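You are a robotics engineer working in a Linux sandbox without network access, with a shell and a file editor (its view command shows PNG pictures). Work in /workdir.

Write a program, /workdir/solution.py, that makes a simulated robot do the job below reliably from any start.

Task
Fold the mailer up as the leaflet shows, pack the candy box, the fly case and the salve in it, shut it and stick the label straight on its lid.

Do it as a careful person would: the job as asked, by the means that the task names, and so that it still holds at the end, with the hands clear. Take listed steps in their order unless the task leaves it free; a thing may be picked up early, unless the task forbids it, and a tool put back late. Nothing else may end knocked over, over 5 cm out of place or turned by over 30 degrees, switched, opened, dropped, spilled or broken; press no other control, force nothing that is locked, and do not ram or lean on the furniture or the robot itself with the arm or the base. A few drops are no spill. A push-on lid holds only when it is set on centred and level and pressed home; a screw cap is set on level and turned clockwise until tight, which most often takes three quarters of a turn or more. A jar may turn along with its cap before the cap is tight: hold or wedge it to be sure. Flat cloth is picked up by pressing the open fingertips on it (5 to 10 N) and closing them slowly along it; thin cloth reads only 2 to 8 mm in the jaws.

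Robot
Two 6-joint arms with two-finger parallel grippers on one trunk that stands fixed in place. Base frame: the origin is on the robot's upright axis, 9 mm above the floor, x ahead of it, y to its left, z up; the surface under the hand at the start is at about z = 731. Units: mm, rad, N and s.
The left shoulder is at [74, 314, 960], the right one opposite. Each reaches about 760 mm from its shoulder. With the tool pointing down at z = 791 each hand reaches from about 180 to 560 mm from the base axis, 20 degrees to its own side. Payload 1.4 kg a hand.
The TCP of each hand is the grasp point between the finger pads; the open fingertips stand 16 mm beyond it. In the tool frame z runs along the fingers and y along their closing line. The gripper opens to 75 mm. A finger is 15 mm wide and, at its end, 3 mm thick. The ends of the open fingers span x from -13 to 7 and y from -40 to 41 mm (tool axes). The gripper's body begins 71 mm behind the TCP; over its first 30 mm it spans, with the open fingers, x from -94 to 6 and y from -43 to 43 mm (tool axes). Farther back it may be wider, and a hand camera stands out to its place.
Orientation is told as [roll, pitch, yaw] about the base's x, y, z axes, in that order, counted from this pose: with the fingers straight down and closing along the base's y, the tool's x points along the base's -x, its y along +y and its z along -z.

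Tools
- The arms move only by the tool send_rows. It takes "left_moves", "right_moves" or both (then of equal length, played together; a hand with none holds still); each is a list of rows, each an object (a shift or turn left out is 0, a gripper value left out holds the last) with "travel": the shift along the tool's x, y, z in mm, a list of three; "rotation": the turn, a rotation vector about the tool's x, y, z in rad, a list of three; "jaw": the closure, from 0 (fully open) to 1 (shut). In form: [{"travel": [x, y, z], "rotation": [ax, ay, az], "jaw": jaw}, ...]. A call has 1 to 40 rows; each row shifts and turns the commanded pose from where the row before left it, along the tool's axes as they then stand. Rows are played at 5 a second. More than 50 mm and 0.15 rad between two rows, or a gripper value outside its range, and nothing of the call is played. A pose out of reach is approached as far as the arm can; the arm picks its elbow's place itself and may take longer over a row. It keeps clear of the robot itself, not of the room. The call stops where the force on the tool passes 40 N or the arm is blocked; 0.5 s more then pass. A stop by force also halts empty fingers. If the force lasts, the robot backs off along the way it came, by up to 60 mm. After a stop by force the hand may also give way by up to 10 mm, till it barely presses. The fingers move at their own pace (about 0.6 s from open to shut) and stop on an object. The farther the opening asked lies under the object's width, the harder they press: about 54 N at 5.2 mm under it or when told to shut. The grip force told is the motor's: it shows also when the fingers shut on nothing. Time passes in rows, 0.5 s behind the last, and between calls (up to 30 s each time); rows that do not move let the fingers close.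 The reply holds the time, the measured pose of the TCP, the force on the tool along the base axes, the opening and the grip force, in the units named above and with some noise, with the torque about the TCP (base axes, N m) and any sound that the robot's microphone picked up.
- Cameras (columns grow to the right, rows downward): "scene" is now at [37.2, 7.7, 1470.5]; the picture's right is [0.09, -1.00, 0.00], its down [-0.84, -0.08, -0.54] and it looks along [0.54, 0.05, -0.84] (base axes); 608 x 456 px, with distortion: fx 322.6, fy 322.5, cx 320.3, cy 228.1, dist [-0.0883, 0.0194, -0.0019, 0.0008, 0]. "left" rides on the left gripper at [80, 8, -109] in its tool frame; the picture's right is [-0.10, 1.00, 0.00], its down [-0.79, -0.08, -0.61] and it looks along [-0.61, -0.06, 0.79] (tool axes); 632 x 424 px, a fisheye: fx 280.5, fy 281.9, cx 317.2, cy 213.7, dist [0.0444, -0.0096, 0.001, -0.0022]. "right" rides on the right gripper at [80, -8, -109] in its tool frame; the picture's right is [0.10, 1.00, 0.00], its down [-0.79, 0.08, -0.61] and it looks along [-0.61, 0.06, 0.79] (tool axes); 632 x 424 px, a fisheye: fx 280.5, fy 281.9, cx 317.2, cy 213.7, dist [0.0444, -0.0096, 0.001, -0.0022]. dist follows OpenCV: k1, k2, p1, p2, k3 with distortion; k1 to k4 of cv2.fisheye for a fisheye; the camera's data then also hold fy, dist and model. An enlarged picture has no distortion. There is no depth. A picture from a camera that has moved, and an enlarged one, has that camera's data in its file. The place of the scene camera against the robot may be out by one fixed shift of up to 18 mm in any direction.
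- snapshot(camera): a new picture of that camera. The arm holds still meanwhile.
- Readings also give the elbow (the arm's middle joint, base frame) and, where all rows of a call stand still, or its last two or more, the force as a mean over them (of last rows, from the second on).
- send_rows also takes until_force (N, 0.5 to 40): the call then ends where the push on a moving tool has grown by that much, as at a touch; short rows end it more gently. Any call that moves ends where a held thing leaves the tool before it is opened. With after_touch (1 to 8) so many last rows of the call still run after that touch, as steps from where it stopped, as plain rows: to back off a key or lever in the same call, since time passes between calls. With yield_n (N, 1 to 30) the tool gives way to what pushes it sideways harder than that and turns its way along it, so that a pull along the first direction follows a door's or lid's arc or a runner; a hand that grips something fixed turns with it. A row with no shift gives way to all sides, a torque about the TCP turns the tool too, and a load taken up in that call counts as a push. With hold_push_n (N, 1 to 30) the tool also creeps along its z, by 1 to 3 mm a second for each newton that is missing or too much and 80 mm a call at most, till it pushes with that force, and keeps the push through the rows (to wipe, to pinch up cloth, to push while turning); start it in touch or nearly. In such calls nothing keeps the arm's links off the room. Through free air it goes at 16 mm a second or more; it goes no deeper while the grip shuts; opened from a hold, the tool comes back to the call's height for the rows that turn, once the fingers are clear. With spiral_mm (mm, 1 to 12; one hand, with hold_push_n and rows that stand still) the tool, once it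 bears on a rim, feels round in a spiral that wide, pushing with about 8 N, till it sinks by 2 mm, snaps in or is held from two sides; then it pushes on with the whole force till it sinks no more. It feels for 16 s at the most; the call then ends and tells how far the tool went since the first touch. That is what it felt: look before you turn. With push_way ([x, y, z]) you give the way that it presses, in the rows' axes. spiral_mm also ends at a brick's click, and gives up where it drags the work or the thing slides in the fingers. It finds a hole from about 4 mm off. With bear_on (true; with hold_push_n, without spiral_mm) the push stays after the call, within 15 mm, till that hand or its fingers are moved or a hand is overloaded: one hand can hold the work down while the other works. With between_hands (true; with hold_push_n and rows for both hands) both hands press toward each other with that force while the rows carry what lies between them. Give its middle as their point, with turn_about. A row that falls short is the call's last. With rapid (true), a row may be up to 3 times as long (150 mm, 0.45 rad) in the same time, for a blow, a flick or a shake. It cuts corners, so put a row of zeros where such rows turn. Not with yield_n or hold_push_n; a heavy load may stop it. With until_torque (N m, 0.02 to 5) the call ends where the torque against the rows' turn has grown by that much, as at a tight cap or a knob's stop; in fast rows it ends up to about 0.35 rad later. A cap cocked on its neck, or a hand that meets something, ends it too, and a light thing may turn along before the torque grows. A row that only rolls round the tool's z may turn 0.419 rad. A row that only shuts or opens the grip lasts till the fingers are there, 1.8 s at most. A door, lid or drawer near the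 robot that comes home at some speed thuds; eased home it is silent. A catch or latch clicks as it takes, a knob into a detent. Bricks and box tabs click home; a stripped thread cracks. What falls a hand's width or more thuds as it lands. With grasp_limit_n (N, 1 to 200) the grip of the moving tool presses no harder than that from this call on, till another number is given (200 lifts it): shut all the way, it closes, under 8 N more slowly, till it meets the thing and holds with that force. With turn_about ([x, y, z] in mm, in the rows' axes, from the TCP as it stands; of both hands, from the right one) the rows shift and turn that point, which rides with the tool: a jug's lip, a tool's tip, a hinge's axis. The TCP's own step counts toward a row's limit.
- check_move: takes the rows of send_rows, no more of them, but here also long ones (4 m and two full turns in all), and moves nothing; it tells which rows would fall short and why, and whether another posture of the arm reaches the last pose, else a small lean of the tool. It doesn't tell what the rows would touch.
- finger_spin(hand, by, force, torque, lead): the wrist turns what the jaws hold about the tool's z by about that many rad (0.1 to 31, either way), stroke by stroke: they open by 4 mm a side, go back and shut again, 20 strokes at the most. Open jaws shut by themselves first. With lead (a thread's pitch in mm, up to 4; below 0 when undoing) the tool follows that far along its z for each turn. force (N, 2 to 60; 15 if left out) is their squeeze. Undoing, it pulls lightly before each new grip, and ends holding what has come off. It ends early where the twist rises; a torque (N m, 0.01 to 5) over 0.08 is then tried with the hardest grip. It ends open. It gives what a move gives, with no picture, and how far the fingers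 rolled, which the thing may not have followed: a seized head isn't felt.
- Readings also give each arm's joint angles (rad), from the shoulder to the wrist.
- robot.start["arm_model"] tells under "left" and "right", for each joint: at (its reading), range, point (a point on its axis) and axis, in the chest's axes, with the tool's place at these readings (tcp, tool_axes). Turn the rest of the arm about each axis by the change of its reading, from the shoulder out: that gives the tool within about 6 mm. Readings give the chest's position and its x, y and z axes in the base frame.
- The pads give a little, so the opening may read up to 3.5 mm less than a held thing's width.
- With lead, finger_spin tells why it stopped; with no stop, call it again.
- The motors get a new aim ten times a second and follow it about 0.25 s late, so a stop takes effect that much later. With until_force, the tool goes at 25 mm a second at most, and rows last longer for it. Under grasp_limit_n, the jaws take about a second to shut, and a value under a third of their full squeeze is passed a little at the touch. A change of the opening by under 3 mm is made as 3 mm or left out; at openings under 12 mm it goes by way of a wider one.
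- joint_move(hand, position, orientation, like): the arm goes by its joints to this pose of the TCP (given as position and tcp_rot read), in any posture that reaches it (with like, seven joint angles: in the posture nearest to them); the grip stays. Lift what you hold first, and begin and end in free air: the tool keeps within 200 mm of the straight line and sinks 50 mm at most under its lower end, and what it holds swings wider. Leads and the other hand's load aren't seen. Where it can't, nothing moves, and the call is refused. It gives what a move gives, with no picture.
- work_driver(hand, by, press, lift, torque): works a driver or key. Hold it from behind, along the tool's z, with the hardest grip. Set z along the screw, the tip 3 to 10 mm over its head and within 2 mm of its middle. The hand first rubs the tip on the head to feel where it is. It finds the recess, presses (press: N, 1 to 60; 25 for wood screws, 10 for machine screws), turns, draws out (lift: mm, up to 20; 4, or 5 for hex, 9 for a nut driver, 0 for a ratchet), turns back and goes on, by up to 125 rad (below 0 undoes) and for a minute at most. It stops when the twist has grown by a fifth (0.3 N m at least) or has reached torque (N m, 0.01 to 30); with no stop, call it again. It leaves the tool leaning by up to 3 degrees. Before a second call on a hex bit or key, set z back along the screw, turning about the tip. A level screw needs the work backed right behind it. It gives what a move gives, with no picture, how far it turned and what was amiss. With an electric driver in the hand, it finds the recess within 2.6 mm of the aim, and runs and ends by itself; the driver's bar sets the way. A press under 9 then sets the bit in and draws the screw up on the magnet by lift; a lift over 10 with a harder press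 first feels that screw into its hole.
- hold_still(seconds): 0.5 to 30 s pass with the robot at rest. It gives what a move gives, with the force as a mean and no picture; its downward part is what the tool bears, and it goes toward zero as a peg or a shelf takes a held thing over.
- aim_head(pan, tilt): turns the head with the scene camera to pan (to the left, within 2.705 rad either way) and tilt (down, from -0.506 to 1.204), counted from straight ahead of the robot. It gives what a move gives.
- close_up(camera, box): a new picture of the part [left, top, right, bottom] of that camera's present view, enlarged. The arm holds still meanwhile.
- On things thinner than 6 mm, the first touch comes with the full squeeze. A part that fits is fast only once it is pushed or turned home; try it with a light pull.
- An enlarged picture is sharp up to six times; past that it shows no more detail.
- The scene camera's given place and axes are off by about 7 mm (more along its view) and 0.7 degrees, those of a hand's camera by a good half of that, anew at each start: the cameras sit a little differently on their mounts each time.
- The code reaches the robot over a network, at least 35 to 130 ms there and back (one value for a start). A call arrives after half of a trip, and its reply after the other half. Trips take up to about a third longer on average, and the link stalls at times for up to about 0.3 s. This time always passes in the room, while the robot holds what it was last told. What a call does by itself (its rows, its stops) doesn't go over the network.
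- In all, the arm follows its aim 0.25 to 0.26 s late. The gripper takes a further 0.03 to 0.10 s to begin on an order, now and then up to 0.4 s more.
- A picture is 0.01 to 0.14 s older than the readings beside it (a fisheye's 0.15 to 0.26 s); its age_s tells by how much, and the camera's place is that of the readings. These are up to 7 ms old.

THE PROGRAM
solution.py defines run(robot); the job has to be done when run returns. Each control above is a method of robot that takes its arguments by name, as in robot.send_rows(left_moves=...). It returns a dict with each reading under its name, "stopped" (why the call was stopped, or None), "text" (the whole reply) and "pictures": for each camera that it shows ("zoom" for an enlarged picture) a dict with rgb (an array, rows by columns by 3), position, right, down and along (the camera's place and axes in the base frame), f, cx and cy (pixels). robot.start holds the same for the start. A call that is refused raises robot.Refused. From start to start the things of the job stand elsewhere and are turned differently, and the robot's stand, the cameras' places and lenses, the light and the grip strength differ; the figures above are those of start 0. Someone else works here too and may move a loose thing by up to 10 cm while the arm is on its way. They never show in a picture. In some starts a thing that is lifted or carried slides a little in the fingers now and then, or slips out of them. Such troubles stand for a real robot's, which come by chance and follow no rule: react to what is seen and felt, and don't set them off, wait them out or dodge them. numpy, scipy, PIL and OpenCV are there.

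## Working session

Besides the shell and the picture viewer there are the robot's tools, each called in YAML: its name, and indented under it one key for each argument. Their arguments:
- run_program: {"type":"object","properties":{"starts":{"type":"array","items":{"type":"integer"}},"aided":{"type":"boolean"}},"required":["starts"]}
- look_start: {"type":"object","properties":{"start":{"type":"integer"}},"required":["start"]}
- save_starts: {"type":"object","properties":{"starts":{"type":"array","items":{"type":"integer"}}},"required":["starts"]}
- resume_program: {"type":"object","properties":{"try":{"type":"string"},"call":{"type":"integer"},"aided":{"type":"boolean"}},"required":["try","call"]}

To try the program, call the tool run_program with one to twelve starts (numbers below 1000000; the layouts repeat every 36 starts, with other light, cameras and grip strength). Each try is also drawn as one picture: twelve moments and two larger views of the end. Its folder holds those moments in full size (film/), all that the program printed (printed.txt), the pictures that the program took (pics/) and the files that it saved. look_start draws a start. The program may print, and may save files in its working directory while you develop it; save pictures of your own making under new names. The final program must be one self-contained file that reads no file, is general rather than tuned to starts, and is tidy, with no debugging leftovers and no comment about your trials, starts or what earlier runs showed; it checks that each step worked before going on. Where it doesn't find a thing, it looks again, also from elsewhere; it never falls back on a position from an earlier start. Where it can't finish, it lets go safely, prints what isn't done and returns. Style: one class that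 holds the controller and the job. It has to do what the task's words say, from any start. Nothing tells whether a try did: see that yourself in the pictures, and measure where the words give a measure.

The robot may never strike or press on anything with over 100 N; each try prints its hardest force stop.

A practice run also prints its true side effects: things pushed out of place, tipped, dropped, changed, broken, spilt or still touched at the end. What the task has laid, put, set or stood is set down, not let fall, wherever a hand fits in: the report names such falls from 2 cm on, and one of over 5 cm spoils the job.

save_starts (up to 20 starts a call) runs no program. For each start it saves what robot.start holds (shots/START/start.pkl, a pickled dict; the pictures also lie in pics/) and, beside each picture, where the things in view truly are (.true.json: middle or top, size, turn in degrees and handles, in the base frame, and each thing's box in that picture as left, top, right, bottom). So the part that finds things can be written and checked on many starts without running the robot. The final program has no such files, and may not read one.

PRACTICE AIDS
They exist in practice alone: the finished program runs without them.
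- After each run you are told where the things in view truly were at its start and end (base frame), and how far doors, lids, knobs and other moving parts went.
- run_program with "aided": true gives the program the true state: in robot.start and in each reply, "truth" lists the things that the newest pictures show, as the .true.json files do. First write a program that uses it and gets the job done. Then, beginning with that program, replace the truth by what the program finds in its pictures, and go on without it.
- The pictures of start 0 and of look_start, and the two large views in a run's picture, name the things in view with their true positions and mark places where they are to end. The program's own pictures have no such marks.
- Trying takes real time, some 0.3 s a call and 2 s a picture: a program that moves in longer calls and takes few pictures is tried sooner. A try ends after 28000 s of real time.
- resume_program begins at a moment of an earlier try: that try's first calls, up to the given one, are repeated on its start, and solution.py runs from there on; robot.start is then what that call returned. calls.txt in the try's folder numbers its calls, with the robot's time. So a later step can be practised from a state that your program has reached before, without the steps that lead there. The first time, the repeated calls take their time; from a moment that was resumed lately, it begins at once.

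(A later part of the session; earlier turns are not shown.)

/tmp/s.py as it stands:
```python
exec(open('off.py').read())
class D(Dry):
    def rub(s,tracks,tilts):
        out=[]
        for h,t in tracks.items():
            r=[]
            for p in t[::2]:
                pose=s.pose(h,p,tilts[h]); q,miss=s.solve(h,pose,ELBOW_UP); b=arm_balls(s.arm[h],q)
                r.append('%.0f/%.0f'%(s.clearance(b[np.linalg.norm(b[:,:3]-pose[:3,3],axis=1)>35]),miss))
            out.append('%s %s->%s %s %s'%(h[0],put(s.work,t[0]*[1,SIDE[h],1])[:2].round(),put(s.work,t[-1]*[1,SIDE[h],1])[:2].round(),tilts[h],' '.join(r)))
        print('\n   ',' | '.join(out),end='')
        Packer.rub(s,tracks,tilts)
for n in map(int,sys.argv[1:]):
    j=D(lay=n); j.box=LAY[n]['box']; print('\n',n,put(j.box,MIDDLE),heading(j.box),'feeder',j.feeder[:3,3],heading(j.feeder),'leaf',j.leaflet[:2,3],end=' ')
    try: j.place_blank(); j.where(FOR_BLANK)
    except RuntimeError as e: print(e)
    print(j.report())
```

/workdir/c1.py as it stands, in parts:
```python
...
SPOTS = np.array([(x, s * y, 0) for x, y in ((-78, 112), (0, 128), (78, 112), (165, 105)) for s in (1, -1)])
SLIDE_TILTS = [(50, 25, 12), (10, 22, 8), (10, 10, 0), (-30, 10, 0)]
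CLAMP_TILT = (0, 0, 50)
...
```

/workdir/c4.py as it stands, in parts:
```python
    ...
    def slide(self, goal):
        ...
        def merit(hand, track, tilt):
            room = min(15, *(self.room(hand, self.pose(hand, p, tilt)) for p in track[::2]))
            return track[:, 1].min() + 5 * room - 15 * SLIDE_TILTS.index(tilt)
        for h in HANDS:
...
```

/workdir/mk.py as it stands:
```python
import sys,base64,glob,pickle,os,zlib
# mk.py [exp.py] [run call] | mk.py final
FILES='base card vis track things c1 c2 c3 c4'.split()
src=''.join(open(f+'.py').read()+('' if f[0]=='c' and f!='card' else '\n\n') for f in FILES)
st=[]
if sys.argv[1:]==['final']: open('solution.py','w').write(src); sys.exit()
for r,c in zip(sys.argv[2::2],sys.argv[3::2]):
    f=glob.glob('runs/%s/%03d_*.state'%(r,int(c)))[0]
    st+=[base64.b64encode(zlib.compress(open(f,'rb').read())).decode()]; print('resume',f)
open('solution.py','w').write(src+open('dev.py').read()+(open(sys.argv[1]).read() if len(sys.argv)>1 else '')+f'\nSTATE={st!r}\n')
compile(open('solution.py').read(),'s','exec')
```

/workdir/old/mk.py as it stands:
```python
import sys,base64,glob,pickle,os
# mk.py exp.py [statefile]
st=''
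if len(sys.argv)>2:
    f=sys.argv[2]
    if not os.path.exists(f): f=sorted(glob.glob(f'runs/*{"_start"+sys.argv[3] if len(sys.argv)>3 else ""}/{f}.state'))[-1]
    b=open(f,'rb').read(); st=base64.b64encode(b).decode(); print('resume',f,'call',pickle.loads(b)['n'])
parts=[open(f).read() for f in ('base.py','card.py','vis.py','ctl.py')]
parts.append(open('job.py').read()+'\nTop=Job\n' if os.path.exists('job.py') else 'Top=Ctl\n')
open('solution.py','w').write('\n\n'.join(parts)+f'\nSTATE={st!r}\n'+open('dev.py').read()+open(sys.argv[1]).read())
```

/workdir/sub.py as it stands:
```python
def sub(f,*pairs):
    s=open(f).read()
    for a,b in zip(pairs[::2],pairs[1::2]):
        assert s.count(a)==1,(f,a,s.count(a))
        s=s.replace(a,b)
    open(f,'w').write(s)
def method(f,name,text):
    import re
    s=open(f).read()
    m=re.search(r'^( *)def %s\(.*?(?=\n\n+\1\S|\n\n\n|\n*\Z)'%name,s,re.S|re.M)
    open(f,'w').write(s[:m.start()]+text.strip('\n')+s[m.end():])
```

```bash
cd /workdir && cat > /tmp/p.py <<'E'
from sub import *
sub('c1.py','SLIDE_TILTS = [(50, 25, 12), (10, 22, 8), (10, 10, 0), (-30, 10, 0)]','SLIDE_TILTS = [(50, 25, 12), (10, 22, 8), (90, 15, 20), (10, 10, 0), (-30, 10, 0), (120, 12, 12), (-45, 8, 20)]')
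sub('c4.py','- 15 * SLIDE_TILTS.index(tilt)','- 10 * SLIDE_TILTS.index(tilt)')
E
PYTHONPATH=. python3 /tmp/p.py; python3 /tmp/s.py 28 12 18 20 24
```

```text
 28 [485.5  60.4 737. ] 117.0 feeder [ 399. -206.  811.] -29.999999999999996 leaf [525.8 293.2] c [338. 345.] [-20  20]
    l [338. 345.]->[318. 365.] (0, 0, 0) 63/0 61/0
    l [335. 125.]->[405. 115.] (50, 25, 12) 73/0 100/0 114/0 | r [439. -94.]->[ 509. -104.] (10, 10, 0) 9/0 19/0 33/0
    l [405. 115.]->[495. 203.] (50, 25, 12) 114/0 87/0 15/0 | r [ 509. -104.]->[413. -26.] (10, 10, 0) 33/0 31/0 55/0
    l [461. 122.]->[540. 168.] (50, 25, 12) 112/0 75/0 45/0 | r [626. -95.]->[ 502. -102.] (120, 12, 12) 86/0 49/0 18/0
    l [540. 168.]->[583. 166.] (50, 25, 12) 45/0 36/0 16/0 | r [ 502. -102.]->[451. -73.] (10, 10, 0) 33/0 31/0 33/0
    l [504. 174.]->[407. 207.] (50, 25, 12) 44/0 42/0 64/0 | r [530. -81.]->[433. -47.] (10, 22, 8) 12/0 11/0 24/0(420,80,6|20)

 12 [ 338.5 -111.3  743. ] 122.0 feeder [ 237. -380.  817.] 0.0 leaf [602.6  67.2] 
    l [361.  52.]->[391.  92.] (50, 25, 12) 99/0 106/0 110/0 | r [ 305. -269.]->[ 335. -229.] (90, 15, 20) 2/0 2/0 2/0
    l [391.  92.]->[499.  28.] (50, 25, 12) 110/0 105/0 49/0 | r [ 525. -111.]->[ 451. -210.] (10, 22, 8) 149/0 103/0 39/0
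    l [295.  76.]->[420.  85.] (50, 25, 12) 33/0 82/0 114/0 | r [ 451. -210.]->[ 329. -228.] (10, 22, 8) 39/0 24/0 14/0
    l [343.  45.]->[430.  30.] (50, 25, 12) 81/0 110/0 116/0 | r [ 404. -200.]->[ 304. -188.] (10, 22, 8) 47/0 40/0 22/0
    l [278.  63.]->[375.  78.] (50, 25, 12) 16/0 55/0 106/0 | r [ 470. -200.]->[ 568. -185.] (50, 25, 12) 27/0 66/0 125/0(428,-48,-12|16)slide:o2

 18 [512.7 -60.2 739. ] -133.00000000000003 feeder [ 260. -344.  813.] 0.0 leaf [597.3  89.8] 
    l [510. 101.]->[570.  11.] (90, 15, 20) 82/0 61/0 55/0 | r [ 503. -224.]->[ 563. -314.] (50, 25, 12) 35/0 59/0 97/0
    l [570.  11.]->[457. -38.] (50, 25, 12) 16/0 55/0 128/0 | r [ 563. -314.]->[ 682. -273.] (90, 15, 20) 121/0 152/0 142/0
    l [457. -38.]->[ 411. -153.] (50, 25, 12) 128/0 128/0 106/0 | r [ 472. -280.]->[ 594. -313.] (90, 15, 20) 30/0 75/0 145/0
    l [564.  11.]->[468. -27.] (50, 25, 12) 20/0 53/0 117/0 | r [ 525. -259.]->[ 600. -266.] (50, 25, 12) 57/0 87/0 132/0
    l [548. -19.]->[441.  79.] (50, 25, 12) 55/0 53/0 97/0 | r [ 600. -266.]->[ 494. -168.] (50, 25, 12) 132/0 90/0 26/0(428,-48,-6|11)

 20 [439.   83.9 733. ] -99.00000000000001 feeder [ 371. -239.  806.] 13.0 leaf [462.1 303.5] c [382. 320.] [-60 160]
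    l [382. 320.]->[322. 480.] (0, 20, 35) 53/0 19/0
    l [347. 217.]->[287. 207.] (50, 25, 12) 63/0 61/0 25/0 | r [523. -57.]->[463. -67.] (10, 22, 8) 37/0 33/0 11/0
    l [508. 172.]->[401. 234.] (10, 10, 0) 60/0 33/0 15/0 | r [255. -35.]->[368. -90.] (90, 15, 20) 10/0 48/0 3/0
    l [401. 234.]->[281. 203.] (90, 15, 20) 74/0 62/0 18/0 | r [312. -24.]->[400. -43.] (50, 25, 12) 50/0 50/0 16/0
    l [361. 206.]->[327. 197.] (50, 25, 12) 59/0 72/0 65/0 | r [321. -47.]->[354. -57.] (50, 25, 12) 59/0 54/0 33/0
    l [327. 197.]->[407. 175.] (50, 25, 12) 65/0 77/0 69/0 | r [275. -50.]->[354. -72.] (50, 25, 12) 13/0 45/0 29/0(420,48,6|34)slide:o4

 24 [ 453.3 -161.5  743. ] -148.00000000000003 feeder [ 425. -437.  817.] 12.0 leaf [642.4  58.1] f [572. 164.] [-40  40]
    l [572. 164.]->[532. 204.] (0, 0, 20) 35/0 62/0
    l [493.  -5.]->[483.  35.] (50, 25, 12) 103/0 101/0 101/0 | r [ 402. -317.]->[ 392. -277.] (90, 15, 20) 16/0 17/0 18/0
    l [483.  35.]->[360.  17.] (50, 25, 12) 101/0 116/0 98/0 | r [ 392. -277.]->[ 517. -268.] (10, 10, 0) 40/0 23/0 30/0
    l [579. -33.]->[476.  37.] (90, 15, 20) 89/0 97/0 118/0 | r [ 313. -221.]->[ 421. -284.] (50, 25, 12) 51/0 61/0 17/0
    l [476.  37.]->[355.  14.] (50, 25, 12) 107/0 115/0 93/0 | r [ 421. -284.]->[ 543. -252.] (10, 10, 0) 28/0 20/0 55/0
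    l [434.  12.]->[405.   7.] (50, 25, 12) 118/0 116/0 114/0 | r [ 377. -237.]->[ 405. -249.] (50, 25, 12) 69/0 57/0 39/0
    l [405.   7.]->[428. 104.] (50, 25, 12) 114/0 114/0 116/0 | r [ 405. -249.]->[ 428. -152.] (50, 25, 12) 39/0 59/0 107/0(428,-24,-0|6)slide:m3
```

```bash
cd /workdir && python3 mk.py
```

```text
(no output)
```

run_program:
  starts: [5,12,20,26,28,23,11,0,2,18,24,3]
  aided: true

```text
start 5: the program ran to its end; ended at 1334 s after 826 calls; force stops 0; side effects: none; picture: runs/088_start5/film.png
truly, at the start (base frame, mm): mailer middle [421.0, 7.0, 744.0], turned 82.0 degrees; candy box middle [473.0, 353.0, 751.0], turned 178.0 degrees; mailer inside top [417.0, 8.0, 745.0], turned 82.0 degrees; fly case middle [376.0, 476.0, 751.0], turned 159.0 degrees; salve middle [400.0, 273.0, 751.0], turned -21.0 degrees; label middle [475.0, -306.0, 818.0], turned -59.0 degrees; mailer right back ear middle [357.0, 129.0, 744.0], turned to 0.0 degrees (shut 90.0, open 0.0); mailer right lid wing middle [276.0, 131.0, 744.0], turned to 0.0 degrees (shut 90.0, open 0.0); mailer right inner wall middle [446.0, 192.0, 744.0], turned to -0.0 degrees (shut 90.0, open 0.0); mailer right wall top middle [442.0, 161.0, 744.0], turned to -0.0 degrees (shut 90.0, open 0.0); mailer right outer wall middle [437.0, 129.0, 744.0], turned to -0.0 degrees (shut 90.0, open 0.0); mailer lid middle [263.0, 29.0, 744.0], turned to -0.0 degrees (shut 90.0, open 0.0); mailer back wall middle [341.0, 18.0, 744.0], turned to -0.0 degrees (shut 90.0, open 0.0); label feeder middle [514.0, -282.0, 780.0], turned -59.0 degrees; mailer right front ear middle [514.0, 108.0, 744.0], turned to -0.0 degrees (shut 90.0, open 0.0); mailer tuck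 flap middle [188.0, 39.0, 744.0], turned to -0.0 degrees (shut 90.0, open 0.0)
truly, at the end (base frame, mm): mailer middle [451.0, 50.0, 744.0], turned -92.0 degrees; candy box middle [464.0, 22.0, 754.0], turned 89.0 degrees; fly case middle [457.0, 49.0, 771.0], turned 88.0 degrees; label middle [449.0, 27.0, 801.0], turned -89.0 degrees; label feeder middle [514.0, -282.0, 780.0], turned -59.0 degrees; mailer left wall top middle [454.0, 140.0, 802.0], turned to 83.9 degrees (shut 90.0, open 0.0); mailer left front ear middle [425.0, 142.0, 772.0], turned to 89.4 degrees (shut 90.0, open 0.0); mailer left outer wall middle [454.0, 144.0, 773.0], turned to 89.5 degrees (shut 90.0, open 0.0); mailer left inner wall middle [454.0, 137.0, 775.0], turned to 95.4 degrees (shut 90.0, open 0.0); mailer left lid wing middle [455.0, 130.0, 779.0], turned to 95.3 degrees (shut 90.0, open 0.0); mailer front wall middle [399.0, 52.0, 773.0], turned to 89.3 degrees (shut 90.0, open 0.0); mailer tuck flap middle [402.0, 52.0, 772.0], turned to 88.1 degrees (shut 90.0, open 0.0)
truly, parts that move: mailer right back ear turns from 90 (shut) to 0 (open) degrees: 0 at the start, -36.8 to 154.7 on the way, 89.5 at the end; mailer right lid wing turns from 90 (shut) to 0 (open) degrees: 0 at the start, -13.9 to 160.5 on the way, 94.2 at the end; mailer right inner wall turns from 90 (shut) to 0 (open) degrees: -0 at the start, -1.2 to 129 on the way, 93.2 at the end; mailer right wall top turns from 90 (shut) to 0 (open) degrees: -0 at the start, -0 to 93 on the way, 86.1 at the end; mailer right outer wall turns from 90 (shut) to 0 (open) degrees: -0 at the start, -0 to 90.5 on the way, 89.5 at the end; mailer lid turns from 90 (shut) to 0 (open) degrees: -0 at the start, -4.9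 to 91.5 on the way, 91.5 at the end; mailer back wall turns from 90 (shut) to 0 (open) degrees: -0 at the start, -0.1 to 150.5 on the way, 91.2 at the end; mailer right front ear turns from 90 (shut) to 0 (open) degrees: -0 at the start, -27.9 to 163.2 on the way, 89.4 at the end

start 12: the program ran to its end; ended at 41 s after 41 calls; force stops 0; side effects: none; picture: runs/088_start12/film.png
truly, at the start (base frame, mm): mailer middle [359.0, -144.0, 743.0], turned 32.0 degrees; candy box middle [579.0, 344.0, 750.0], turned 101.0 degrees; mailer inside top [356.0, -140.0, 745.0], turned 32.0 degrees; fly case middle [452.0, 378.0, 750.0], turned 75.0 degrees; salve middle [391.0, 224.0, 750.0], turned 124.0 degrees; label middle [237.0, -380.0, 817.0], turned -90.0 degrees; mailer back wall middle [316.0, -75.0, 743.0], turned to -0.0 degrees (shut 90.0, open 0.0); mailer left back ear middle [221.0, -137.0, 743.0], turned to 0.0 degrees (shut 90.0, open 0.0); mailer left outer wall middle [255.0, -209.0, 743.0], turned to -0.0 degrees (shut 90.0, open 0.0); mailer front wall middle [401.0, -211.0, 743.0], turned to 0.0 degrees (shut 90.0, open 0.0); mailer left wall top middle [228.0, -226.0, 743.0], turned to -0.0 degrees (shut 90.0, open 0.0); mailer lid middle [274.0, -9.0, 743.0], turned to -0.0 degrees (shut 90.0, open 0.0); mailer left front ear middle [306.0, -270.0, 743.0], turned to -0.0 degrees (shut 90.0, open 0.0); mailer left lid wing middle [186.0, -63.0, 743.0], turned to 0.0 degrees (shut 90.0, open 0.0); mailer right back ear middle [412.0, -17.0, 743.0], turned to 0.0 degrees (shut 90.0, open 0.0); mailer right outer wall middle [462.0, -78.0, 743.0], turned to -0.0 degrees (shut 90.0, open 0.0)
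truly, at the end (base frame, mm): mailer middle [359.0, -144.0, 743.0], turned 32.0 degrees; candy box middle [579.0, 344.0, 750.0], turned 101.0 degrees; mailer inside top [356.0, -140.0, 745.0], turned 32.0 degrees; fly case middle [452.0, 378.0, 750.0], turned 75.0 degrees; salve middle [391.0, 224.0, 750.0], turned 124.0 degrees; label middle [237.0, -380.0, 817.0], turned -90.0 degrees; label feeder middle [282.0, -380.0, 779.0], turned -90.0 degrees; mailer left front ear middle [306.0, -270.0, 743.0], turned to -0.0 degrees (shut 90.0, open 0.0); mailer left inner wall middle [201.0, -243.0, 743.0], turned to -0.0 degrees (shut 90.0, open 0.0); mailer left wall top middle [228.0, -226.0, 743.0], turned to -0.0 degrees (shut 90.0, open 0.0); mailer left outer wall middle [255.0, -209.0, 743.0], turned to -0.0 degrees (shut 90.0, open 0.0); mailer front wall middle [401.0, -211.0, 743.0], turned to 0.0 degrees (shut 90.0, open 0.0); mailer left back ear middle [221.0, -137.0, 743.0], turned to 0.0 degrees (shut 90.0, open 0.0); mailer back wall middle [316.0, -75.0, 743.0], turned to -0.0 degrees (shut 90.0, open 0.0); mailer left lid wing middle [186.0, -63.0, 743.0], turned to 0.0 degrees (shut 90.0, open 0.0); mailer tuck flap middle [234.0, 55.0, 743.0], turned to -0.0 degrees (shut 90.0, open 0.0)
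truly, parts that move: mailer back wall turns from 90 (shut) to 0 (open) degrees: -0 at the start, -0 to -0 on the way, -0 at the end; mailer left back ear turns from 90 (shut) to 0 (open) degrees: 0 at the start, 0 to 0 on the way, 0 at the end; mailer left outer wall turns from 90 (shut) to 0 (open) degrees: -0 at the start, -0 to -0 on the way, -0 at the end; mailer front wall turns from 90 (shut) to 0 (open) degrees: 0 at the start, 0 to 0 on the way, 0 at the end; mailer left wall top turns from 90 (shut) to 0 (open) degrees: -0 at the start, -0 to -0 on the way, -0 at the end; mailer lid turns from 90 (shut) to 0 (open) degrees: -0 at the start, -0 to -0 on the way, -0 at the end; mailer left front ear turns from 90 (shut) to 0 (open) degrees: -0 at the start, -0 to -0 on the way, -0 at the end; mailer left lid wing turns from 90 (shut) to 0 (open) degrees: 0 at the start, 0 to 0 on the way, 0 at the end

start 20: the program ran to its end; ended at 1506 s after 891 calls; force stops 1, the hardest at 40 N; side effects: none; picture: runs/088_start20/film.png
truly, at the start (base frame, mm): mailer middle [445.0, 122.0, 733.0], turned 171.0 degrees; candy box middle [382.0, 320.0, 740.0], turned 157.0 degrees; mailer inside top [444.0, 118.0, 734.0], turned 171.0 degrees; fly case middle [289.0, 389.0, 740.0], turned -84.0 degrees; salve middle [212.0, 439.0, 740.0], turned -88.0 degrees; label middle [371.0, -239.0, 806.0], turned -77.0 degrees; label feeder middle [416.0, -229.0, 769.0], turned -77.0 degrees; mailer right front ear middle [345.0, 217.0, 733.0], turned to -0.0 degrees (shut 90.0, open 0.0); mailer leaflet middle [544.0, 514.0, 864.0], turned -83.0 degrees; mailer front wall middle [457.0, 202.0, 733.0], turned to 0.0 degrees (shut 90.0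, open 0.0); mailer right outer wall middle [323.0, 141.0, 733.0], turned to -0.0 degrees (shut 90.0, open 0.0); mailer right wall top middle [291.0, 146.0, 733.0], turned to -0.0 degrees (shut 90.0, open 0.0); mailer right inner wall middle [260.0, 150.0, 733.0], turned to -0.0 degrees (shut 90.0, open 0.0); mailer tuck flap middle [409.0, -110.0, 733.0], turned to -0.0 degrees (shut 90.0, open 0.0); mailer left front ear middle [568.0, 183.0, 733.0], turned to -0.0 degrees (shut 90.0, open 0.0); mailer right back ear middle [322.0, 61.0, 733.0], turned to 0.0 degrees (shut 90.0, open 0.0)
truly, at the end (base frame, mm): mailer middle [422.0, 61.0, 733.0], turned -89.0 degrees; candy box middle [436.0, 29.0, 743.0], turned 91.0 degrees; fly case middle [427.0, 58.0, 760.0], turned -89.0 degrees; label middle [418.0, 47.0, 790.0], turned -84.0 degrees; label feeder middle [416.0, -229.0, 769.0], turned -77.0 degrees; mailer leaflet middle [541.0, 519.0, 864.0], turned -84.0 degrees; mailer left wall top middle [420.0, 152.0, 791.0], turned to 80.3 degrees (shut 90.0, open 0.0); mailer left front ear middle [391.0, 151.0, 760.0], turned to 89.5 degrees (shut 90.0, open 0.0); mailer left outer wall middle [420.0, 155.0, 762.0], turned to 89.6 degrees (shut 90.0, open 0.0); mailer left inner wall middle [420.0, 148.0, 764.0], turned to 98.9 degrees (shut 90.0, open 0.0); mailer left lid wing middle [422.0, 141.0, 767.0], turned to 95.3 degrees (shut 90.0, open 0.0); mailer front wall middle [370.0, 60.0, 761.0], turned to 89.3 degrees (shut 90.0, open 0.0); mailer tuck flap middle [373.0, 61.0, 760.0], turned to 88.1 degrees (shut 90.0, open 0.0); mailer lid middle [422.0, 61.0, 788.0], turned to 91.5 degrees (shut 90.0, open 0.0)
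truly, parts that move: mailer right front ear turns from 90 (shut) to 0 (open) degrees: -0 at the start, -39.5 to 161.3 on the way, 89.4 at the end; mailer front wall turns from 90 (shut) to 0 (open) degrees: 0 at the start, 0 to 149.8 on the way, 89.3 at the end; mailer right outer wall turns from 90 (shut) to 0 (open) degrees: -0 at the start, -0 to 90.5 on the way, 89.5 at the end; mailer right wall top turns from 90 (shut) to 0 (open) degrees: -0 at the start, -0 to 94.5 on the way, 87.3 at the end; mailer right inner wall turns from 90 (shut) to 0 (open) degrees: -0 at the start, -0 to 136.2 on the way, 92 at the end; mailer tuck flap turns from 90 (shut) to 0 (open) degrees: -0 at the start, -0.1 to 116.6 on the way, 88.1 at the end; mailer left front ear turns from 90 (shut) to 0 (open) degrees: -0 at the start, -39.5 to 156.2 on the way, 89.5 at the end; mailer right back ear turns from 90 (shut) to 0 (open) degrees: 0 at the start, -36.8 to 151.7 on the way, 89.5 at the end

start 26: the program ran to its end; ended at 997 s after 577 calls; force stops 0; side effects: none; picture: runs/088_start26/film.png
truly, at the start (base frame, mm): mailer middle [377.0, 163.0, 733.0], turned -93.0 degrees; candy box middle [338.0, 628.0, 740.0], turned 91.0 degrees; mailer inside top [381.0, 163.0, 734.0], turned -93.0 degrees; fly case middle [291.0, 487.0, 740.0], turned -102.0 degrees; salve middle [197.0, 473.0, 740.0], turned -144.0 degrees; label middle [434.0, -160.0, 807.0], turned -63.0 degrees; mailer left inner wall middle [387.0, 349.0, 733.0], turned to -0.0 degrees (shut 90.0, open 0.0); mailer left wall top middle [385.0, 318.0, 733.0], turned to -0.0 degrees (shut 90.0, open 0.0); mailer left outer wall middle [384.0, 285.0, 733.0], turned to -0.0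 degrees (shut 90.0, open 0.0); mailer left front ear middle [304.0, 279.0, 733.0], turned to -0.0 degrees (shut 90.0, open 0.0); mailer left back ear middle [462.0, 271.0, 733.0], turned to 0.0 degrees (shut 90.0, open 0.0); label feeder middle [475.0, -139.0, 769.0], turned -63.0 degrees; mailer front wall middle [297.0, 167.0, 733.0], turned to 0.0 degrees (shut 90.0, open 0.0); mailer left lid wing middle [542.0, 257.0, 733.0], turned to 0.0 degrees (shut 90.0, open 0.0); mailer back wall middle [457.0, 158.0, 733.0], turned to -0.0 degrees (shut 90.0, open 0.0); mailer leaflet middle [534.0, 611.0, 864.0], turned -81.0 degrees
truly, at the end (base frame, mm): mailer middle [326.0, -402.0, 784.0], turned -48.0 degrees; candy box middle [338.0, 628.0, 740.0], turned 91.0 degrees; mailer inside top [327.0, -401.0, 780.0], turned -48.0 degrees; fly case middle [291.0, 487.0, 740.0], turned -102.0 degrees; salve middle [197.0, 473.0, 740.0], turned -144.0 degrees; label middle [435.0, -160.0, 807.0], turned -63.0 degrees; mailer front wall middle [347.0, -383.0, 837.0], turned to 89.2 degrees (shut 90.0, open 0.0); mailer left front ear middle [286.0, -316.0, 814.0], turned to 89.4 degrees (shut 90.0, open 0.0); mailer left inner wall middle [291.0, -317.0, 785.0], turned to 95.3 degrees (shut 90.0, open 0.0); mailer left outer wall middle [285.0, -313.0, 785.0], turned to 89.5 degrees (shut 90.0, open 0.0); mailer left wall top middle [309.0, -296.0, 785.0], turned to 83.9 degrees (shut 90.0, open 0.0); mailer right front ear middle [406.0, -451.0, 814.0], turned to 90.6 degrees (shut 90.0, open 0.0); mailer left back ear middle [287.0, -316.0, 755.0], turned to 89.4 degrees (shut 90.0, open 0.0); mailer right outer wall middle [416.0, -479.0, 785.0], turned to 32.7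 degrees (shut 90.0, open 0.0); mailer back wall middle [348.0, -382.0, 733.0], turned to 89.3 degrees (shut 90.0, open 0.0); mailer right back ear middle [405.0, -449.0, 755.0], turned to 95.2 degrees (shut 90.0, open 0.0)
truly, parts that move: mailer left inner wall turns from 90 (shut) to 0 (open) degrees: -0 at the start, -0 to 133.3 on the way, 95.3 at the end; mailer left wall top turns from 90 (shut) to 0 (open) degrees: -0 at the start, -0 to 96 on the way, 83.9 at the end; mailer left outer wall turns from 90 (shut) to 0 (open) degrees: -0 at the start, -0 to 90.5 on the way, 89.5 at the end; mailer left front ear turns from 90 (shut) to 0 (open) degrees: -0 at the start, -25 to 155.2 on the way, 89.4 at the end; mailer left back ear turns from 90 (shut) to 0 (open) degrees: 0 at the start, -11.5 to 148.1 on the way, 89.4 at the end; mailer front wall turns from 90 (shut) to 0 (open) degrees: 0 at the start, 0 to 145.4 on the way, 89.2 at the end; mailer left lid wing turns from 90 (shut) to 0 (open) degrees: 0 at the start, -0.4 to 0.1 on the way, -0.4 at the end; mailer back wall turns from 90 (shut) to 0 (open) degrees: -0 at the start, -0.1 to 147.4 on the way, 89.3 at the end

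start 28: the program ran to its end; ended at 1389 s after 869 calls; force stops 0; side effects: none; picture: runs/088_start28/film.png
truly, at the start (base frame, mm): mailer middle [503.0, 26.0, 737.0], turned 27.0 degrees; candy box middle [338.0, 345.0, 744.0], turned -98.0 degrees; mailer inside top [501.0, 30.0, 739.0], turned 27.0 degrees; fly case middle [410.0, 492.0, 744.0], turned 44.0 degrees; salve middle [227.0, 289.0, 744.0], turned -144.0 degrees; label middle [399.0, -206.0, 811.0], turned -120.0 degrees; mailer tuck flap middle [396.0, 235.0, 737.0], turned to -0.0 degrees (shut 90.0, open 0.0); label feeder middle [438.0, -229.0, 773.0], turned -120.0 degrees; mailer lid middle [430.0, 168.0, 737.0], turned to -0.0 degrees (shut 90.0, open 0.0); mailer leaflet middle [593.0, 488.0, 868.0], turned -89.0 degrees; mailer right lid wing middle [522.0, 215.0, 737.0], turned to 0.0 degrees (shut 90.0, open 0.0); mailer left lid wing middle [338.0, 122.0, 737.0], turned to 0.0 degrees (shut 90.0, open 0.0); mailer back wall middle [466.0, 98.0, 737.0], turned to -0.0 degrees (shut 90.0, open 0.0); mailer right back ear middle [567.0, 148.0, 737.0], turned to 0.0 degrees (shut 90.0, open 0.0); mailer left back ear middle [366.0, 45.0, 737.0], turned to 0.0 degrees (shut 90.0, open 0.0); mailer left front ear middle [438.0, -95.0, 737.0], turned to -0.0 degrees (shut 90.0, open 0.0)
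truly, at the end (base frame, mm): mailer middle [431.0, 67.0, 737.0], turned -90.0 degrees; fly case middle [439.0, 66.0, 764.0], turned -92.0 degrees; label middle [430.0, 44.0, 795.0], turned -90.0 degrees; label feeder middle [438.0, -229.0, 773.0], turned -120.0 degrees; mailer left wall top middle [432.0, 157.0, 796.0], turned to 81.5 degrees (shut 90.0, open 0.0); mailer left front ear middle [402.0, 157.0, 765.0], turned to 89.4 degrees (shut 90.0, open 0.0); mailer left outer wall middle [432.0, 160.0, 766.0], turned to 89.6 degrees (shut 90.0, open 0.0); mailer left inner wall middle [432.0, 153.0, 768.0], turned to 97.7 degrees (shut 90.0, open 0.0); mailer left lid wing middle [433.0, 146.0, 772.0], turned to 96.7 degrees (shut 90.0, open 0.0); mailer leaflet middle [593.0, 488.0, 868.0], turned -89.0 degrees; mailer front wall middle [379.0, 67.0, 766.0], turned to 89.3 degrees (shut 90.0, open 0.0); mailer tuck flap middle [382.0, 67.0, 765.0], turned to 88.1 degrees (shut 90.0, open 0.0); mailer lid middle [431.0, 67.0, 793.0], turned to 91.5 degrees (shut 90.0, open 0.0)
truly, parts that move: mailer tuck flap turns from 90 (shut) to 0 (open) degrees: -0 at the start, -0.1 to 111.3 on the way, 88.1 at the end; mailer lid turns from 90 (shut) to 0 (open) degrees: -0 at the start, -4.9 to 91.5 on the way, 91.5 at the end; mailer right lid wing turns from 90 (shut) to 0 (open) degrees: 0 at the start, -13.5 to 159.6 on the way, 93.8 at the end; mailer left lid wing turns from 90 (shut) to 0 (open) degrees: 0 at the start, -0.8 to 164.4 on the way, 96.7 at the end; mailer back wall turns from 90 (shut) to 0 (open) degrees: -0 at the start, -0.1 to 150.3 on the way, 91.2 at the end; mailer right back ear turns from 90 (shut) to 0 (open) degrees: 0 at the start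, -36 to 152.8 on the way, 89.5 at the end; mailer left back ear turns from 90 (shut) to 0 (open) degrees: 0 at the start, -15.9 to 147.9 on the way, 89.5 at the end; mailer left front ear turns from 90 (shut) to 0 (open) degrees: -0 at the start, -29.6 to 155.8 on the way, 89.4 at the end

start 23: the program ran to its end; ended at 973 s after 585 calls; force stops 0; side effects: none; picture: runs/088_start23/film.png
truly, at the start (base frame, mm): mailer middle [459.0, -22.0, 748.0], turned -72.0 degrees; candy box middle [525.0, 254.0, 755.0], turned 19.0 degrees; mailer inside top [463.0, -21.0, 750.0], turned -72.0 degrees; fly case middle [348.0, 304.0, 755.0], turned 93.0 degrees; salve middle [494.0, 386.0, 755.0], turned 110.0 degrees; label middle [599.0, -354.0, 822.0], turned -39.0 degrees; mailer front wall middle [383.0, -47.0, 748.0], turned to 0.0 degrees (shut 90.0, open 0.0); mailer left front ear middle [349.0, 60.0, 748.0], turned to -0.0 degrees (shut 90.0, open 0.0); mailer right front ear middle [419.0, -154.0, 748.0], turned to -0.0 degrees (shut 90.0, open 0.0); mailer left outer wall middle [421.0, 94.0, 748.0], turned to -0.0 degrees (shut 90.0, open 0.0); mailer right outer wall middle [497.0, -139.0, 748.0], turned to -0.0 degrees (shut 90.0, open 0.0); mailer left wall top middle [411.0, 125.0, 748.0], turned to -0.0 degrees (shut 90.0, open 0.0); mailer right wall top middle [507.0, -169.0, 748.0], turned to -0.0 degrees (shut 90.0, open 0.0); mailer left inner wall middle [401.0, 155.0, 748.0], turned to -0.0 degrees (shut 90.0, open 0.0); mailer back wall middle [536.0, 3.0, 748.0], turned to -0.0 degrees (shut 90.0, open 0.0); mailer right inner wall middle [517.0, -199.0, 748.0], turned to -0.0 degrees (shut 90.0, open 0.0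)
truly, at the end (base frame, mm): mailer middle [461.0, -31.0, 748.0], turned -87.0 degrees; candy box middle [484.0, 275.0, 755.0], turned 18.0 degrees; mailer inside top [465.0, -31.0, 750.0], turned -87.0 degrees; fly case middle [348.0, 304.0, 755.0], turned 93.0 degrees; salve middle [494.0, 386.0, 755.0], turned 110.0 degrees; label middle [599.0, -354.0, 822.0], turned -39.0 degrees; mailer right front ear middle [409.0, -146.0, 775.0], turned to -6.0 degrees (shut 90.0, open 0.0); mailer right inner wall middle [470.0, -217.0, 748.0], turned to -0.0 degrees (shut 90.0, open 0.0); mailer right wall top middle [468.0, -186.0, 748.0], turned to 0.0 degrees (shut 90.0, open 0.0); mailer right outer wall middle [467.0, -154.0, 748.0], turned to 0.1 degrees (shut 90.0, open 0.0); mailer right lid wing middle [535.0, -131.0, 855.0], turned to 0.1 degrees (shut 90.0, open 0.0); mailer left wall top middle [455.0, 97.0, 798.0], turned to 42.6 degrees (shut 90.0, open 0.0); mailer right back ear middle [522.0, -141.0, 775.0], turned to -0.5 degrees (shut 90.0, open 0.0); mailer left inner wall middle [456.0, 70.0, 809.0], turned to 69.3 degrees (shut 90.0, open 0.0); label feeder middle [627.0, -318.0, 784.0], turned -39.0 degrees; mailer leaflet middle [665.0, 448.0, 879.0], turned -76.0 degrees
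truly, parts that move: mailer front wall turns from 90 (shut) to 0 (open) degrees: 0 at the start, 0 to 142.6 on the way, 83.3 at the end; mailer left front ear turns from 90 (shut) to 0 (open) degrees: -0 at the start, -17.7 to 154.2 on the way, 89.2 at the end; mailer right front ear turns from 90 (shut) to 0 (open) degrees: -0 at the start, -17.7 to 0.1 on the way, -6 at the end; mailer left outer wall turns from 90 (shut) to 0 (open) degrees: -0 at the start, -0.1 to 90.8 on the way, 52.3 at the end; mailer right outer wall turns from 90 (shut) to 0 (open) degrees: -0 at the start, -0 to 5.7 on the way, 0.1 at the end; mailer left wall top turns from 90 (shut) to 0 (open) degrees: -0 at the start, -0 to 75.3 on the way, 42.6 at the end; mailer right wall top turns from 90 (shut) to 0 (open) degrees: -0 at the start, -0 to 0.1 on the way, 0 at the end; mailer left inner wall turns from 90 (shut) to 0 (open) degrees: -0 at the start, -5.3 to 128.7 on the way, 69.3 at the end

start 11: the program ran to its end; ended at 1338 s after 811 calls; force stops 0; side effects: none; picture: runs/088_start11/film.png
truly, at the start (base frame, mm): mailer middle [480.0, -120.0, 741.0], turned -83.0 degrees; candy box middle [409.0, 145.0, 748.0], turned -107.0 degrees; mailer inside top [484.0, -120.0, 742.0], turned -83.0 degrees; fly case middle [465.0, 305.0, 748.0], turned 105.0 degrees; salve middle [382.0, 256.0, 748.0], turned 66.0 degrees; label middle [627.0, -377.0, 815.0], turned -49.0 degrees; mailer left inner wall middle [456.0, 64.0, 741.0], turned to -0.0 degrees (shut 90.0, open 0.0); mailer left front ear middle [387.0, -19.0, 741.0], turned to -0.0 degrees (shut 90.0, open 0.0); mailer left wall top middle [460.0, 33.0, 741.0], turned to -0.0 degrees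 (shut 90.0, open 0.0); mailer left outer wall middle [464.0, 1.0, 741.0], turned to -0.0 degrees (shut 90.0, open 0.0); mailer left back ear middle [544.0, 1.0, 741.0], turned to 0.0 degrees (shut 90.0, open 0.0); mailer front wall middle [400.0, -131.0, 741.0], turned to -0.0 degrees (shut 90.0, open 0.0); mailer right inner wall middle [504.0, -305.0, 741.0], turned to 0.0 degrees (shut 90.0, open 0.0); mailer right front ear middle [416.0, -242.0, 741.0], turned to -0.0 degrees (shut 90.0, open 0.0); mailer right wall top middle [500.0, -274.0, 741.0], turned to -0.0 degrees (shut 90.0, open 0.0); mailer right outer wall middle [496.0, -242.0, 741.0], turned to -0.0 degrees (shut 90.0, open 0.0)
truly, at the end (base frame, mm): mailer middle [468.0, 40.0, 741.0], turned -82.0 degrees; candy box middle [482.0, 16.0, 751.0], turned 98.0 degrees; fly case middle [470.0, 42.0, 768.0], turned 101.0 degrees; label middle [478.0, 18.0, 799.0], turned -83.0 degrees; mailer left wall top middle [455.0, 129.0, 799.0], turned to 83.8 degrees (shut 90.0, open 0.0); mailer left front ear middle [426.0, 125.0, 769.0], turned to 89.5 degrees (shut 90.0, open 0.0); mailer left outer wall middle [455.0, 132.0, 770.0], turned to 89.6 degrees (shut 90.0, open 0.0); mailer left inner wall middle [456.0, 125.0, 772.0], turned to 95.5 degrees (shut 90.0, open 0.0); mailer left lid wing middle [458.0, 119.0, 776.0], turned to 95.7 degrees (shut 90.0, open 0.0)
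truly, parts that move: mailer left inner wall turns from 90 (shut) to 0 (open) degrees: -0 at the start, -0 to 128.2 on the way, 95.5 at the end; mailer left front ear turns from 90 (shut) to 0 (open) degrees: -0 at the start, -38.2 to 172 on the way, 89.5 at the end; mailer left wall top turns from 90 (shut) to 0 (open) degrees: -0 at the start, -0 to 94.6 on the way, 83.8 at the end; mailer left outer wall turns from 90 (shut) to 0 (open) degrees: -0 at the start, -0 to 90.5 on the way, 89.6 at the end; mailer left back ear turns from 90 (shut) to 0 (open) degrees: 0 at the start, -15.7 to 148 on the way, 89.5 at the end; mailer front wall turns from 90 (shut) to 0 (open) degrees: -0 at the start, -0 to 149.4 on the way, 89.3 at the end; mailer right inner wall turns from 90 (shut) to 0 (open) degrees: 0 at the start, 0 to 132.3 on the way, 93.9 at the end; mailer right front ear turns from 90 (shut) to 0 (open) degrees: -0 at the start, -38.2 to 165.5 on the way, 89.6 at the end

start 0: the program ran to its end; ended at 1304 s after 792 calls; force stops 0; side effects: none; picture: runs/088_start0/film.png
truly, at the start (base frame, mm): mailer middle [456.0, 27.0, 733.0], turned -88.0 degrees; candy box middle [550.0, 343.0, 740.0], turned -52.0 degrees; mailer inside top [460.0, 27.0, 734.0], turned -88.0 degrees; fly case middle [601.0, 231.0, 740.0], turned 12.0 degrees; salve middle [554.0, 446.0, 740.0], turned 72.0 degrees; label middle [427.0, -286.0, 807.0], turned -68.0 degrees; mailer right front ear middle [381.0, -88.0, 733.0], turned to -0.0 degrees (shut 90.0, open 0.0); mailer front wall middle [376.0, 24.0, 733.0], turned to 0.0 degrees (shut 90.0, open 0.0); mailer right outer wall middle [461.0, -95.0, 733.0], turned to -0.0 degrees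 (shut 90.0, open 0.0); mailer left front ear middle [373.0, 136.0, 733.0], turned to -0.0 degrees (shut 90.0, open 0.0); mailer right wall top middle [462.0, -128.0, 733.0], turned to -0.0 degrees (shut 90.0, open 0.0); mailer right inner wall middle [463.0, -159.0, 733.0], turned to -0.0 degrees (shut 90.0, open 0.0); mailer left outer wall middle [451.0, 150.0, 733.0], turned to -0.0 degrees (shut 90.0, open 0.0); mailer right back ear middle [539.0, -82.0, 733.0], turned to 0.0 degrees (shut 90.0, open 0.0); label feeder middle [470.0, -269.0, 769.0], turned -68.0 degrees; mailer back wall middle [537.0, 30.0, 733.0], turned to -0.0 degrees (shut 90.0, open 0.0)
truly, at the end (base frame, mm): mailer middle [442.0, 42.0, 733.0], turned -88.0 degrees; candy box middle [456.0, 18.0, 743.0], turned -88.0 degrees; mailer inside top [446.0, 42.0, 734.0], turned -88.0 degrees; fly case middle [452.0, 41.0, 760.0], turned -87.0 degrees; salve middle [451.0, 84.0, 743.0], turned 30.0 degrees; label middle [440.0, 16.0, 790.0], turned -85.0 degrees; label feeder middle [470.0, -269.0, 769.0], turned -68.0 degrees; mailer left wall top middle [440.0, 132.0, 791.0], turned to 82.8 degrees (shut 90.0, open 0.0); mailer left front ear middle [411.0, 132.0, 761.0], turned to 89.4 degrees (shut 90.0, open 0.0); mailer left outer wall middle [440.0, 136.0, 762.0], turned to 89.6 degrees (shut 90.0, open 0.0); mailer left inner wall middle [440.0, 129.0, 763.0], turned to 96.4 degrees (shut 90.0, open 0.0); mailer left lid wing middle [441.0, 123.0, 767.0], turned to 94.6 degrees (shut 90.0, open 0.0)
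truly, parts that move: mailer right front ear turns from 90 (shut) to 0 (open) degrees: -0 at the start, -30.2 to 163.8 on the way, 89.4 at the end; mailer front wall turns from 90 (shut) to 0 (open) degrees: 0 at the start, 0 to 147.5 on the way, 89.3 at the end; mailer right outer wall turns from 90 (shut) to 0 (open) degrees: -0 at the start, -0 to 90.5 on the way, 89.5 at the end; mailer left front ear turns from 90 (shut) to 0 (open) degrees: -0 at the start, -30.2 to 172 on the way, 89.4 at the end; mailer right wall top turns from 90 (shut) to 0 (open) degrees: -0 at the start, -0 to 93.4 on the way, 87.3 at the end; mailer right inner wall turns from 90 (shut) to 0 (open) degrees: -0 at the start, -0 to 128.4 on the way, 92 at the end; mailer left outer wall turns from 90 (shut) to 0 (open) degrees: -0 at the start, -0 to 90.5 on the way, 89.6 at the end; mailer right back ear turns from 90 (shut) to 0 (open) degrees: 0 at the start, -32.3 to 151.4 on the way, 89.5 at the end

start 2: the program ran to its end; ended at 83 s after 82 calls; force stops 0; side effects: none; picture: runs/088_start2/film.png
truly, at the start (base frame, mm): mailer middle [307.0, 38.0, 751.0], turned -93.0 degrees; candy box middle [430.0, 409.0, 758.0], turned -62.0 degrees; mailer inside top [311.0, 38.0, 752.0], turned -93.0 degrees; fly case middle [444.0, 262.0, 758.0], turned -171.0 degrees; salve middle [282.0, 352.0, 758.0], turned -90.0 degrees; label middle [338.0, -286.0, 825.0], turned -66.0 degrees; mailer right front ear middle [223.0, -70.0, 751.0], turned to -0.0 degrees (shut 90.0, open 0.0); mailer right outer wall middle [302.0, -84.0, 751.0], turned to -0.0 degrees (shut 90.0, open 0.0); mailer front wall middle [227.0, 42.0, 751.0], turned to 0.0 degrees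 (shut 90.0, open 0.0); mailer right wall top middle [301.0, -116.0, 751.0], turned to -0.0 degrees (shut 90.0, open 0.0); mailer left inner wall middle [316.0, 224.0, 751.0], turned to -0.0 degrees (shut 90.0, open 0.0); mailer right inner wall middle [299.0, -148.0, 751.0], turned to -0.0 degrees (shut 90.0, open 0.0); mailer right back ear middle [381.0, -78.0, 751.0], turned to 0.0 degrees (shut 90.0, open 0.0); mailer left wall top middle [314.0, 193.0, 751.0], turned to -0.0 degrees (shut 90.0, open 0.0); mailer back wall middle [388.0, 35.0, 751.0], turned to -0.0 degrees (shut 90.0, open 0.0); mailer left outer wall middle [313.0, 161.0, 751.0], turned to -0.0 degrees (shut 90.0, open 0.0)
truly, at the end (base frame, mm): mailer middle [307.0, 38.0, 751.0], turned -93.0 degrees; candy box middle [430.0, 409.0, 758.0], turned -62.0 degrees; mailer inside top [311.0, 38.0, 752.0], turned -93.0 degrees; fly case middle [444.0, 262.0, 758.0], turned -171.0 degrees; salve middle [282.0, 352.0, 758.0], turned -90.0 degrees; label middle [338.0, -286.0, 825.0], turned -66.0 degrees; label feeder middle [380.0, -267.0, 787.0], turned -66.0 degrees; mailer left inner wall middle [316.0, 224.0, 751.0], turned to -0.0 degrees (shut 90.0, open 0.0); mailer left wall top middle [314.0, 193.0, 751.0], turned to -0.0 degrees (shut 90.0, open 0.0); mailer left front ear middle [233.0, 154.0, 751.0], turned to -0.0 degrees (shut 90.0, open 0.0); mailer left outer wall middle [313.0, 161.0, 751.0], turned to -0.0 degrees (shut 90.0, open 0.0); mailer right inner wall middle [299.0, -148.0, 751.0], turned to -0.0 degrees (shut 90.0, open 0.0); mailer left back ear middle [391.0, 147.0, 751.0], turned to 0.0 degrees (shut 90.0, open 0.0); mailer right wall top middle [301.0, -116.0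, 751.0], turned to -0.0 degrees (shut 90.0, open 0.0); mailer leaflet middle [593.0, 483.0, 882.0], turned -82.0 degrees; mailer right outer wall middle [302.0, -84.0, 751.0], turned to -0.0 degrees (shut 90.0, open 0.0)
truly, parts that move: mailer right front ear turns from 90 (shut) to 0 (open) degrees: -0 at the start, -0 to -0 on the way, -0 at the end; mailer right outer wall turns from 90 (shut) to 0 (open) degrees: -0 at the start, -0 to -0 on the way, -0 at the end; mailer front wall turns from 90 (shut) to 0 (open) degrees: 0 at the start, 0 to 0 on the way, 0 at the end; mailer right wall top turns from 90 (shut) to 0 (open) degrees: -0 at the start, -0 to -0 on the way, -0 at the end; mailer left inner wall turns from 90 (shut) to 0 (open) degrees: -0 at the start, -0 to -0 on the way, -0 at the end; mailer right inner wall turns from 90 (shut) to 0 (open) degrees: -0 at the start, -0 to -0 on the way, -0 at the end; mailer right back ear turns from 90 (shut) to 0 (open) degrees: 0 at the start, 0 to 0 on the way, 0 at the end; mailer left wall top turns from 90 (shut) to 0 (open) degrees: -0 at the start, -0 to -0 on the way, -0 at the end

start 18: the program ran to its end; ended at 1536 s after 909 calls; force stops 1, the hardest at 40 N; side effects: none; picture: runs/088_start18/film.png
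truly, at the start (base frame, mm): mailer middle [539.0, -32.0, 739.0], turned 137.0 degrees; candy box middle [462.0, 242.0, 746.0], turned 107.0 degrees; mailer inside top [536.0, -35.0, 741.0], turned 137.0 degrees; fly case middle [342.0, 308.0, 746.0], turned 84.0 degrees; salve middle [438.0, 392.0, 746.0], turned -99.0 degrees; label middle [260.0, -344.0, 813.0], turned -90.0 degrees; label feeder middle [305.0, -344.0, 775.0], turned -90.0 degrees; mailer right inner wall middle [403.0, 95.0, 739.0], turned to -0.0 degrees (shut 90.0, open 0.0); mailer right wall top middle [426.0, 74.0, 739.0], turned to -0.0 degrees (shut 90.0, open 0.0); mailer right outer wall middle [450.0, 52.0, 739.0], turned to -0.0 degrees (shut 90.0, open 0.0); mailer right back ear middle [403.0, -13.0, 739.0], turned to 0.0 degrees (shut 90.0, open 0.0); mailer tuck flap middle [378.0, -203.0, 739.0], turned to -0.0 degrees (shut 90.0, open 0.0); mailer right front ear middle [512.0, 102.0, 739.0], turned to -0.0 degrees (shut 90.0, open 0.0); mailer right lid wing middle [355.0, -78.0, 739.0], turned to 0.0 degrees (shut 90.0, open 0.0); mailer left lid wing middle [505.0, -219.0, 739.0], turned to 0.0 degrees (shut 90.0, open 0.0); mailer lid middle [430.0, -149.0, 739.0], turned to -0.0 degrees (shut 90.0, open 0.0)
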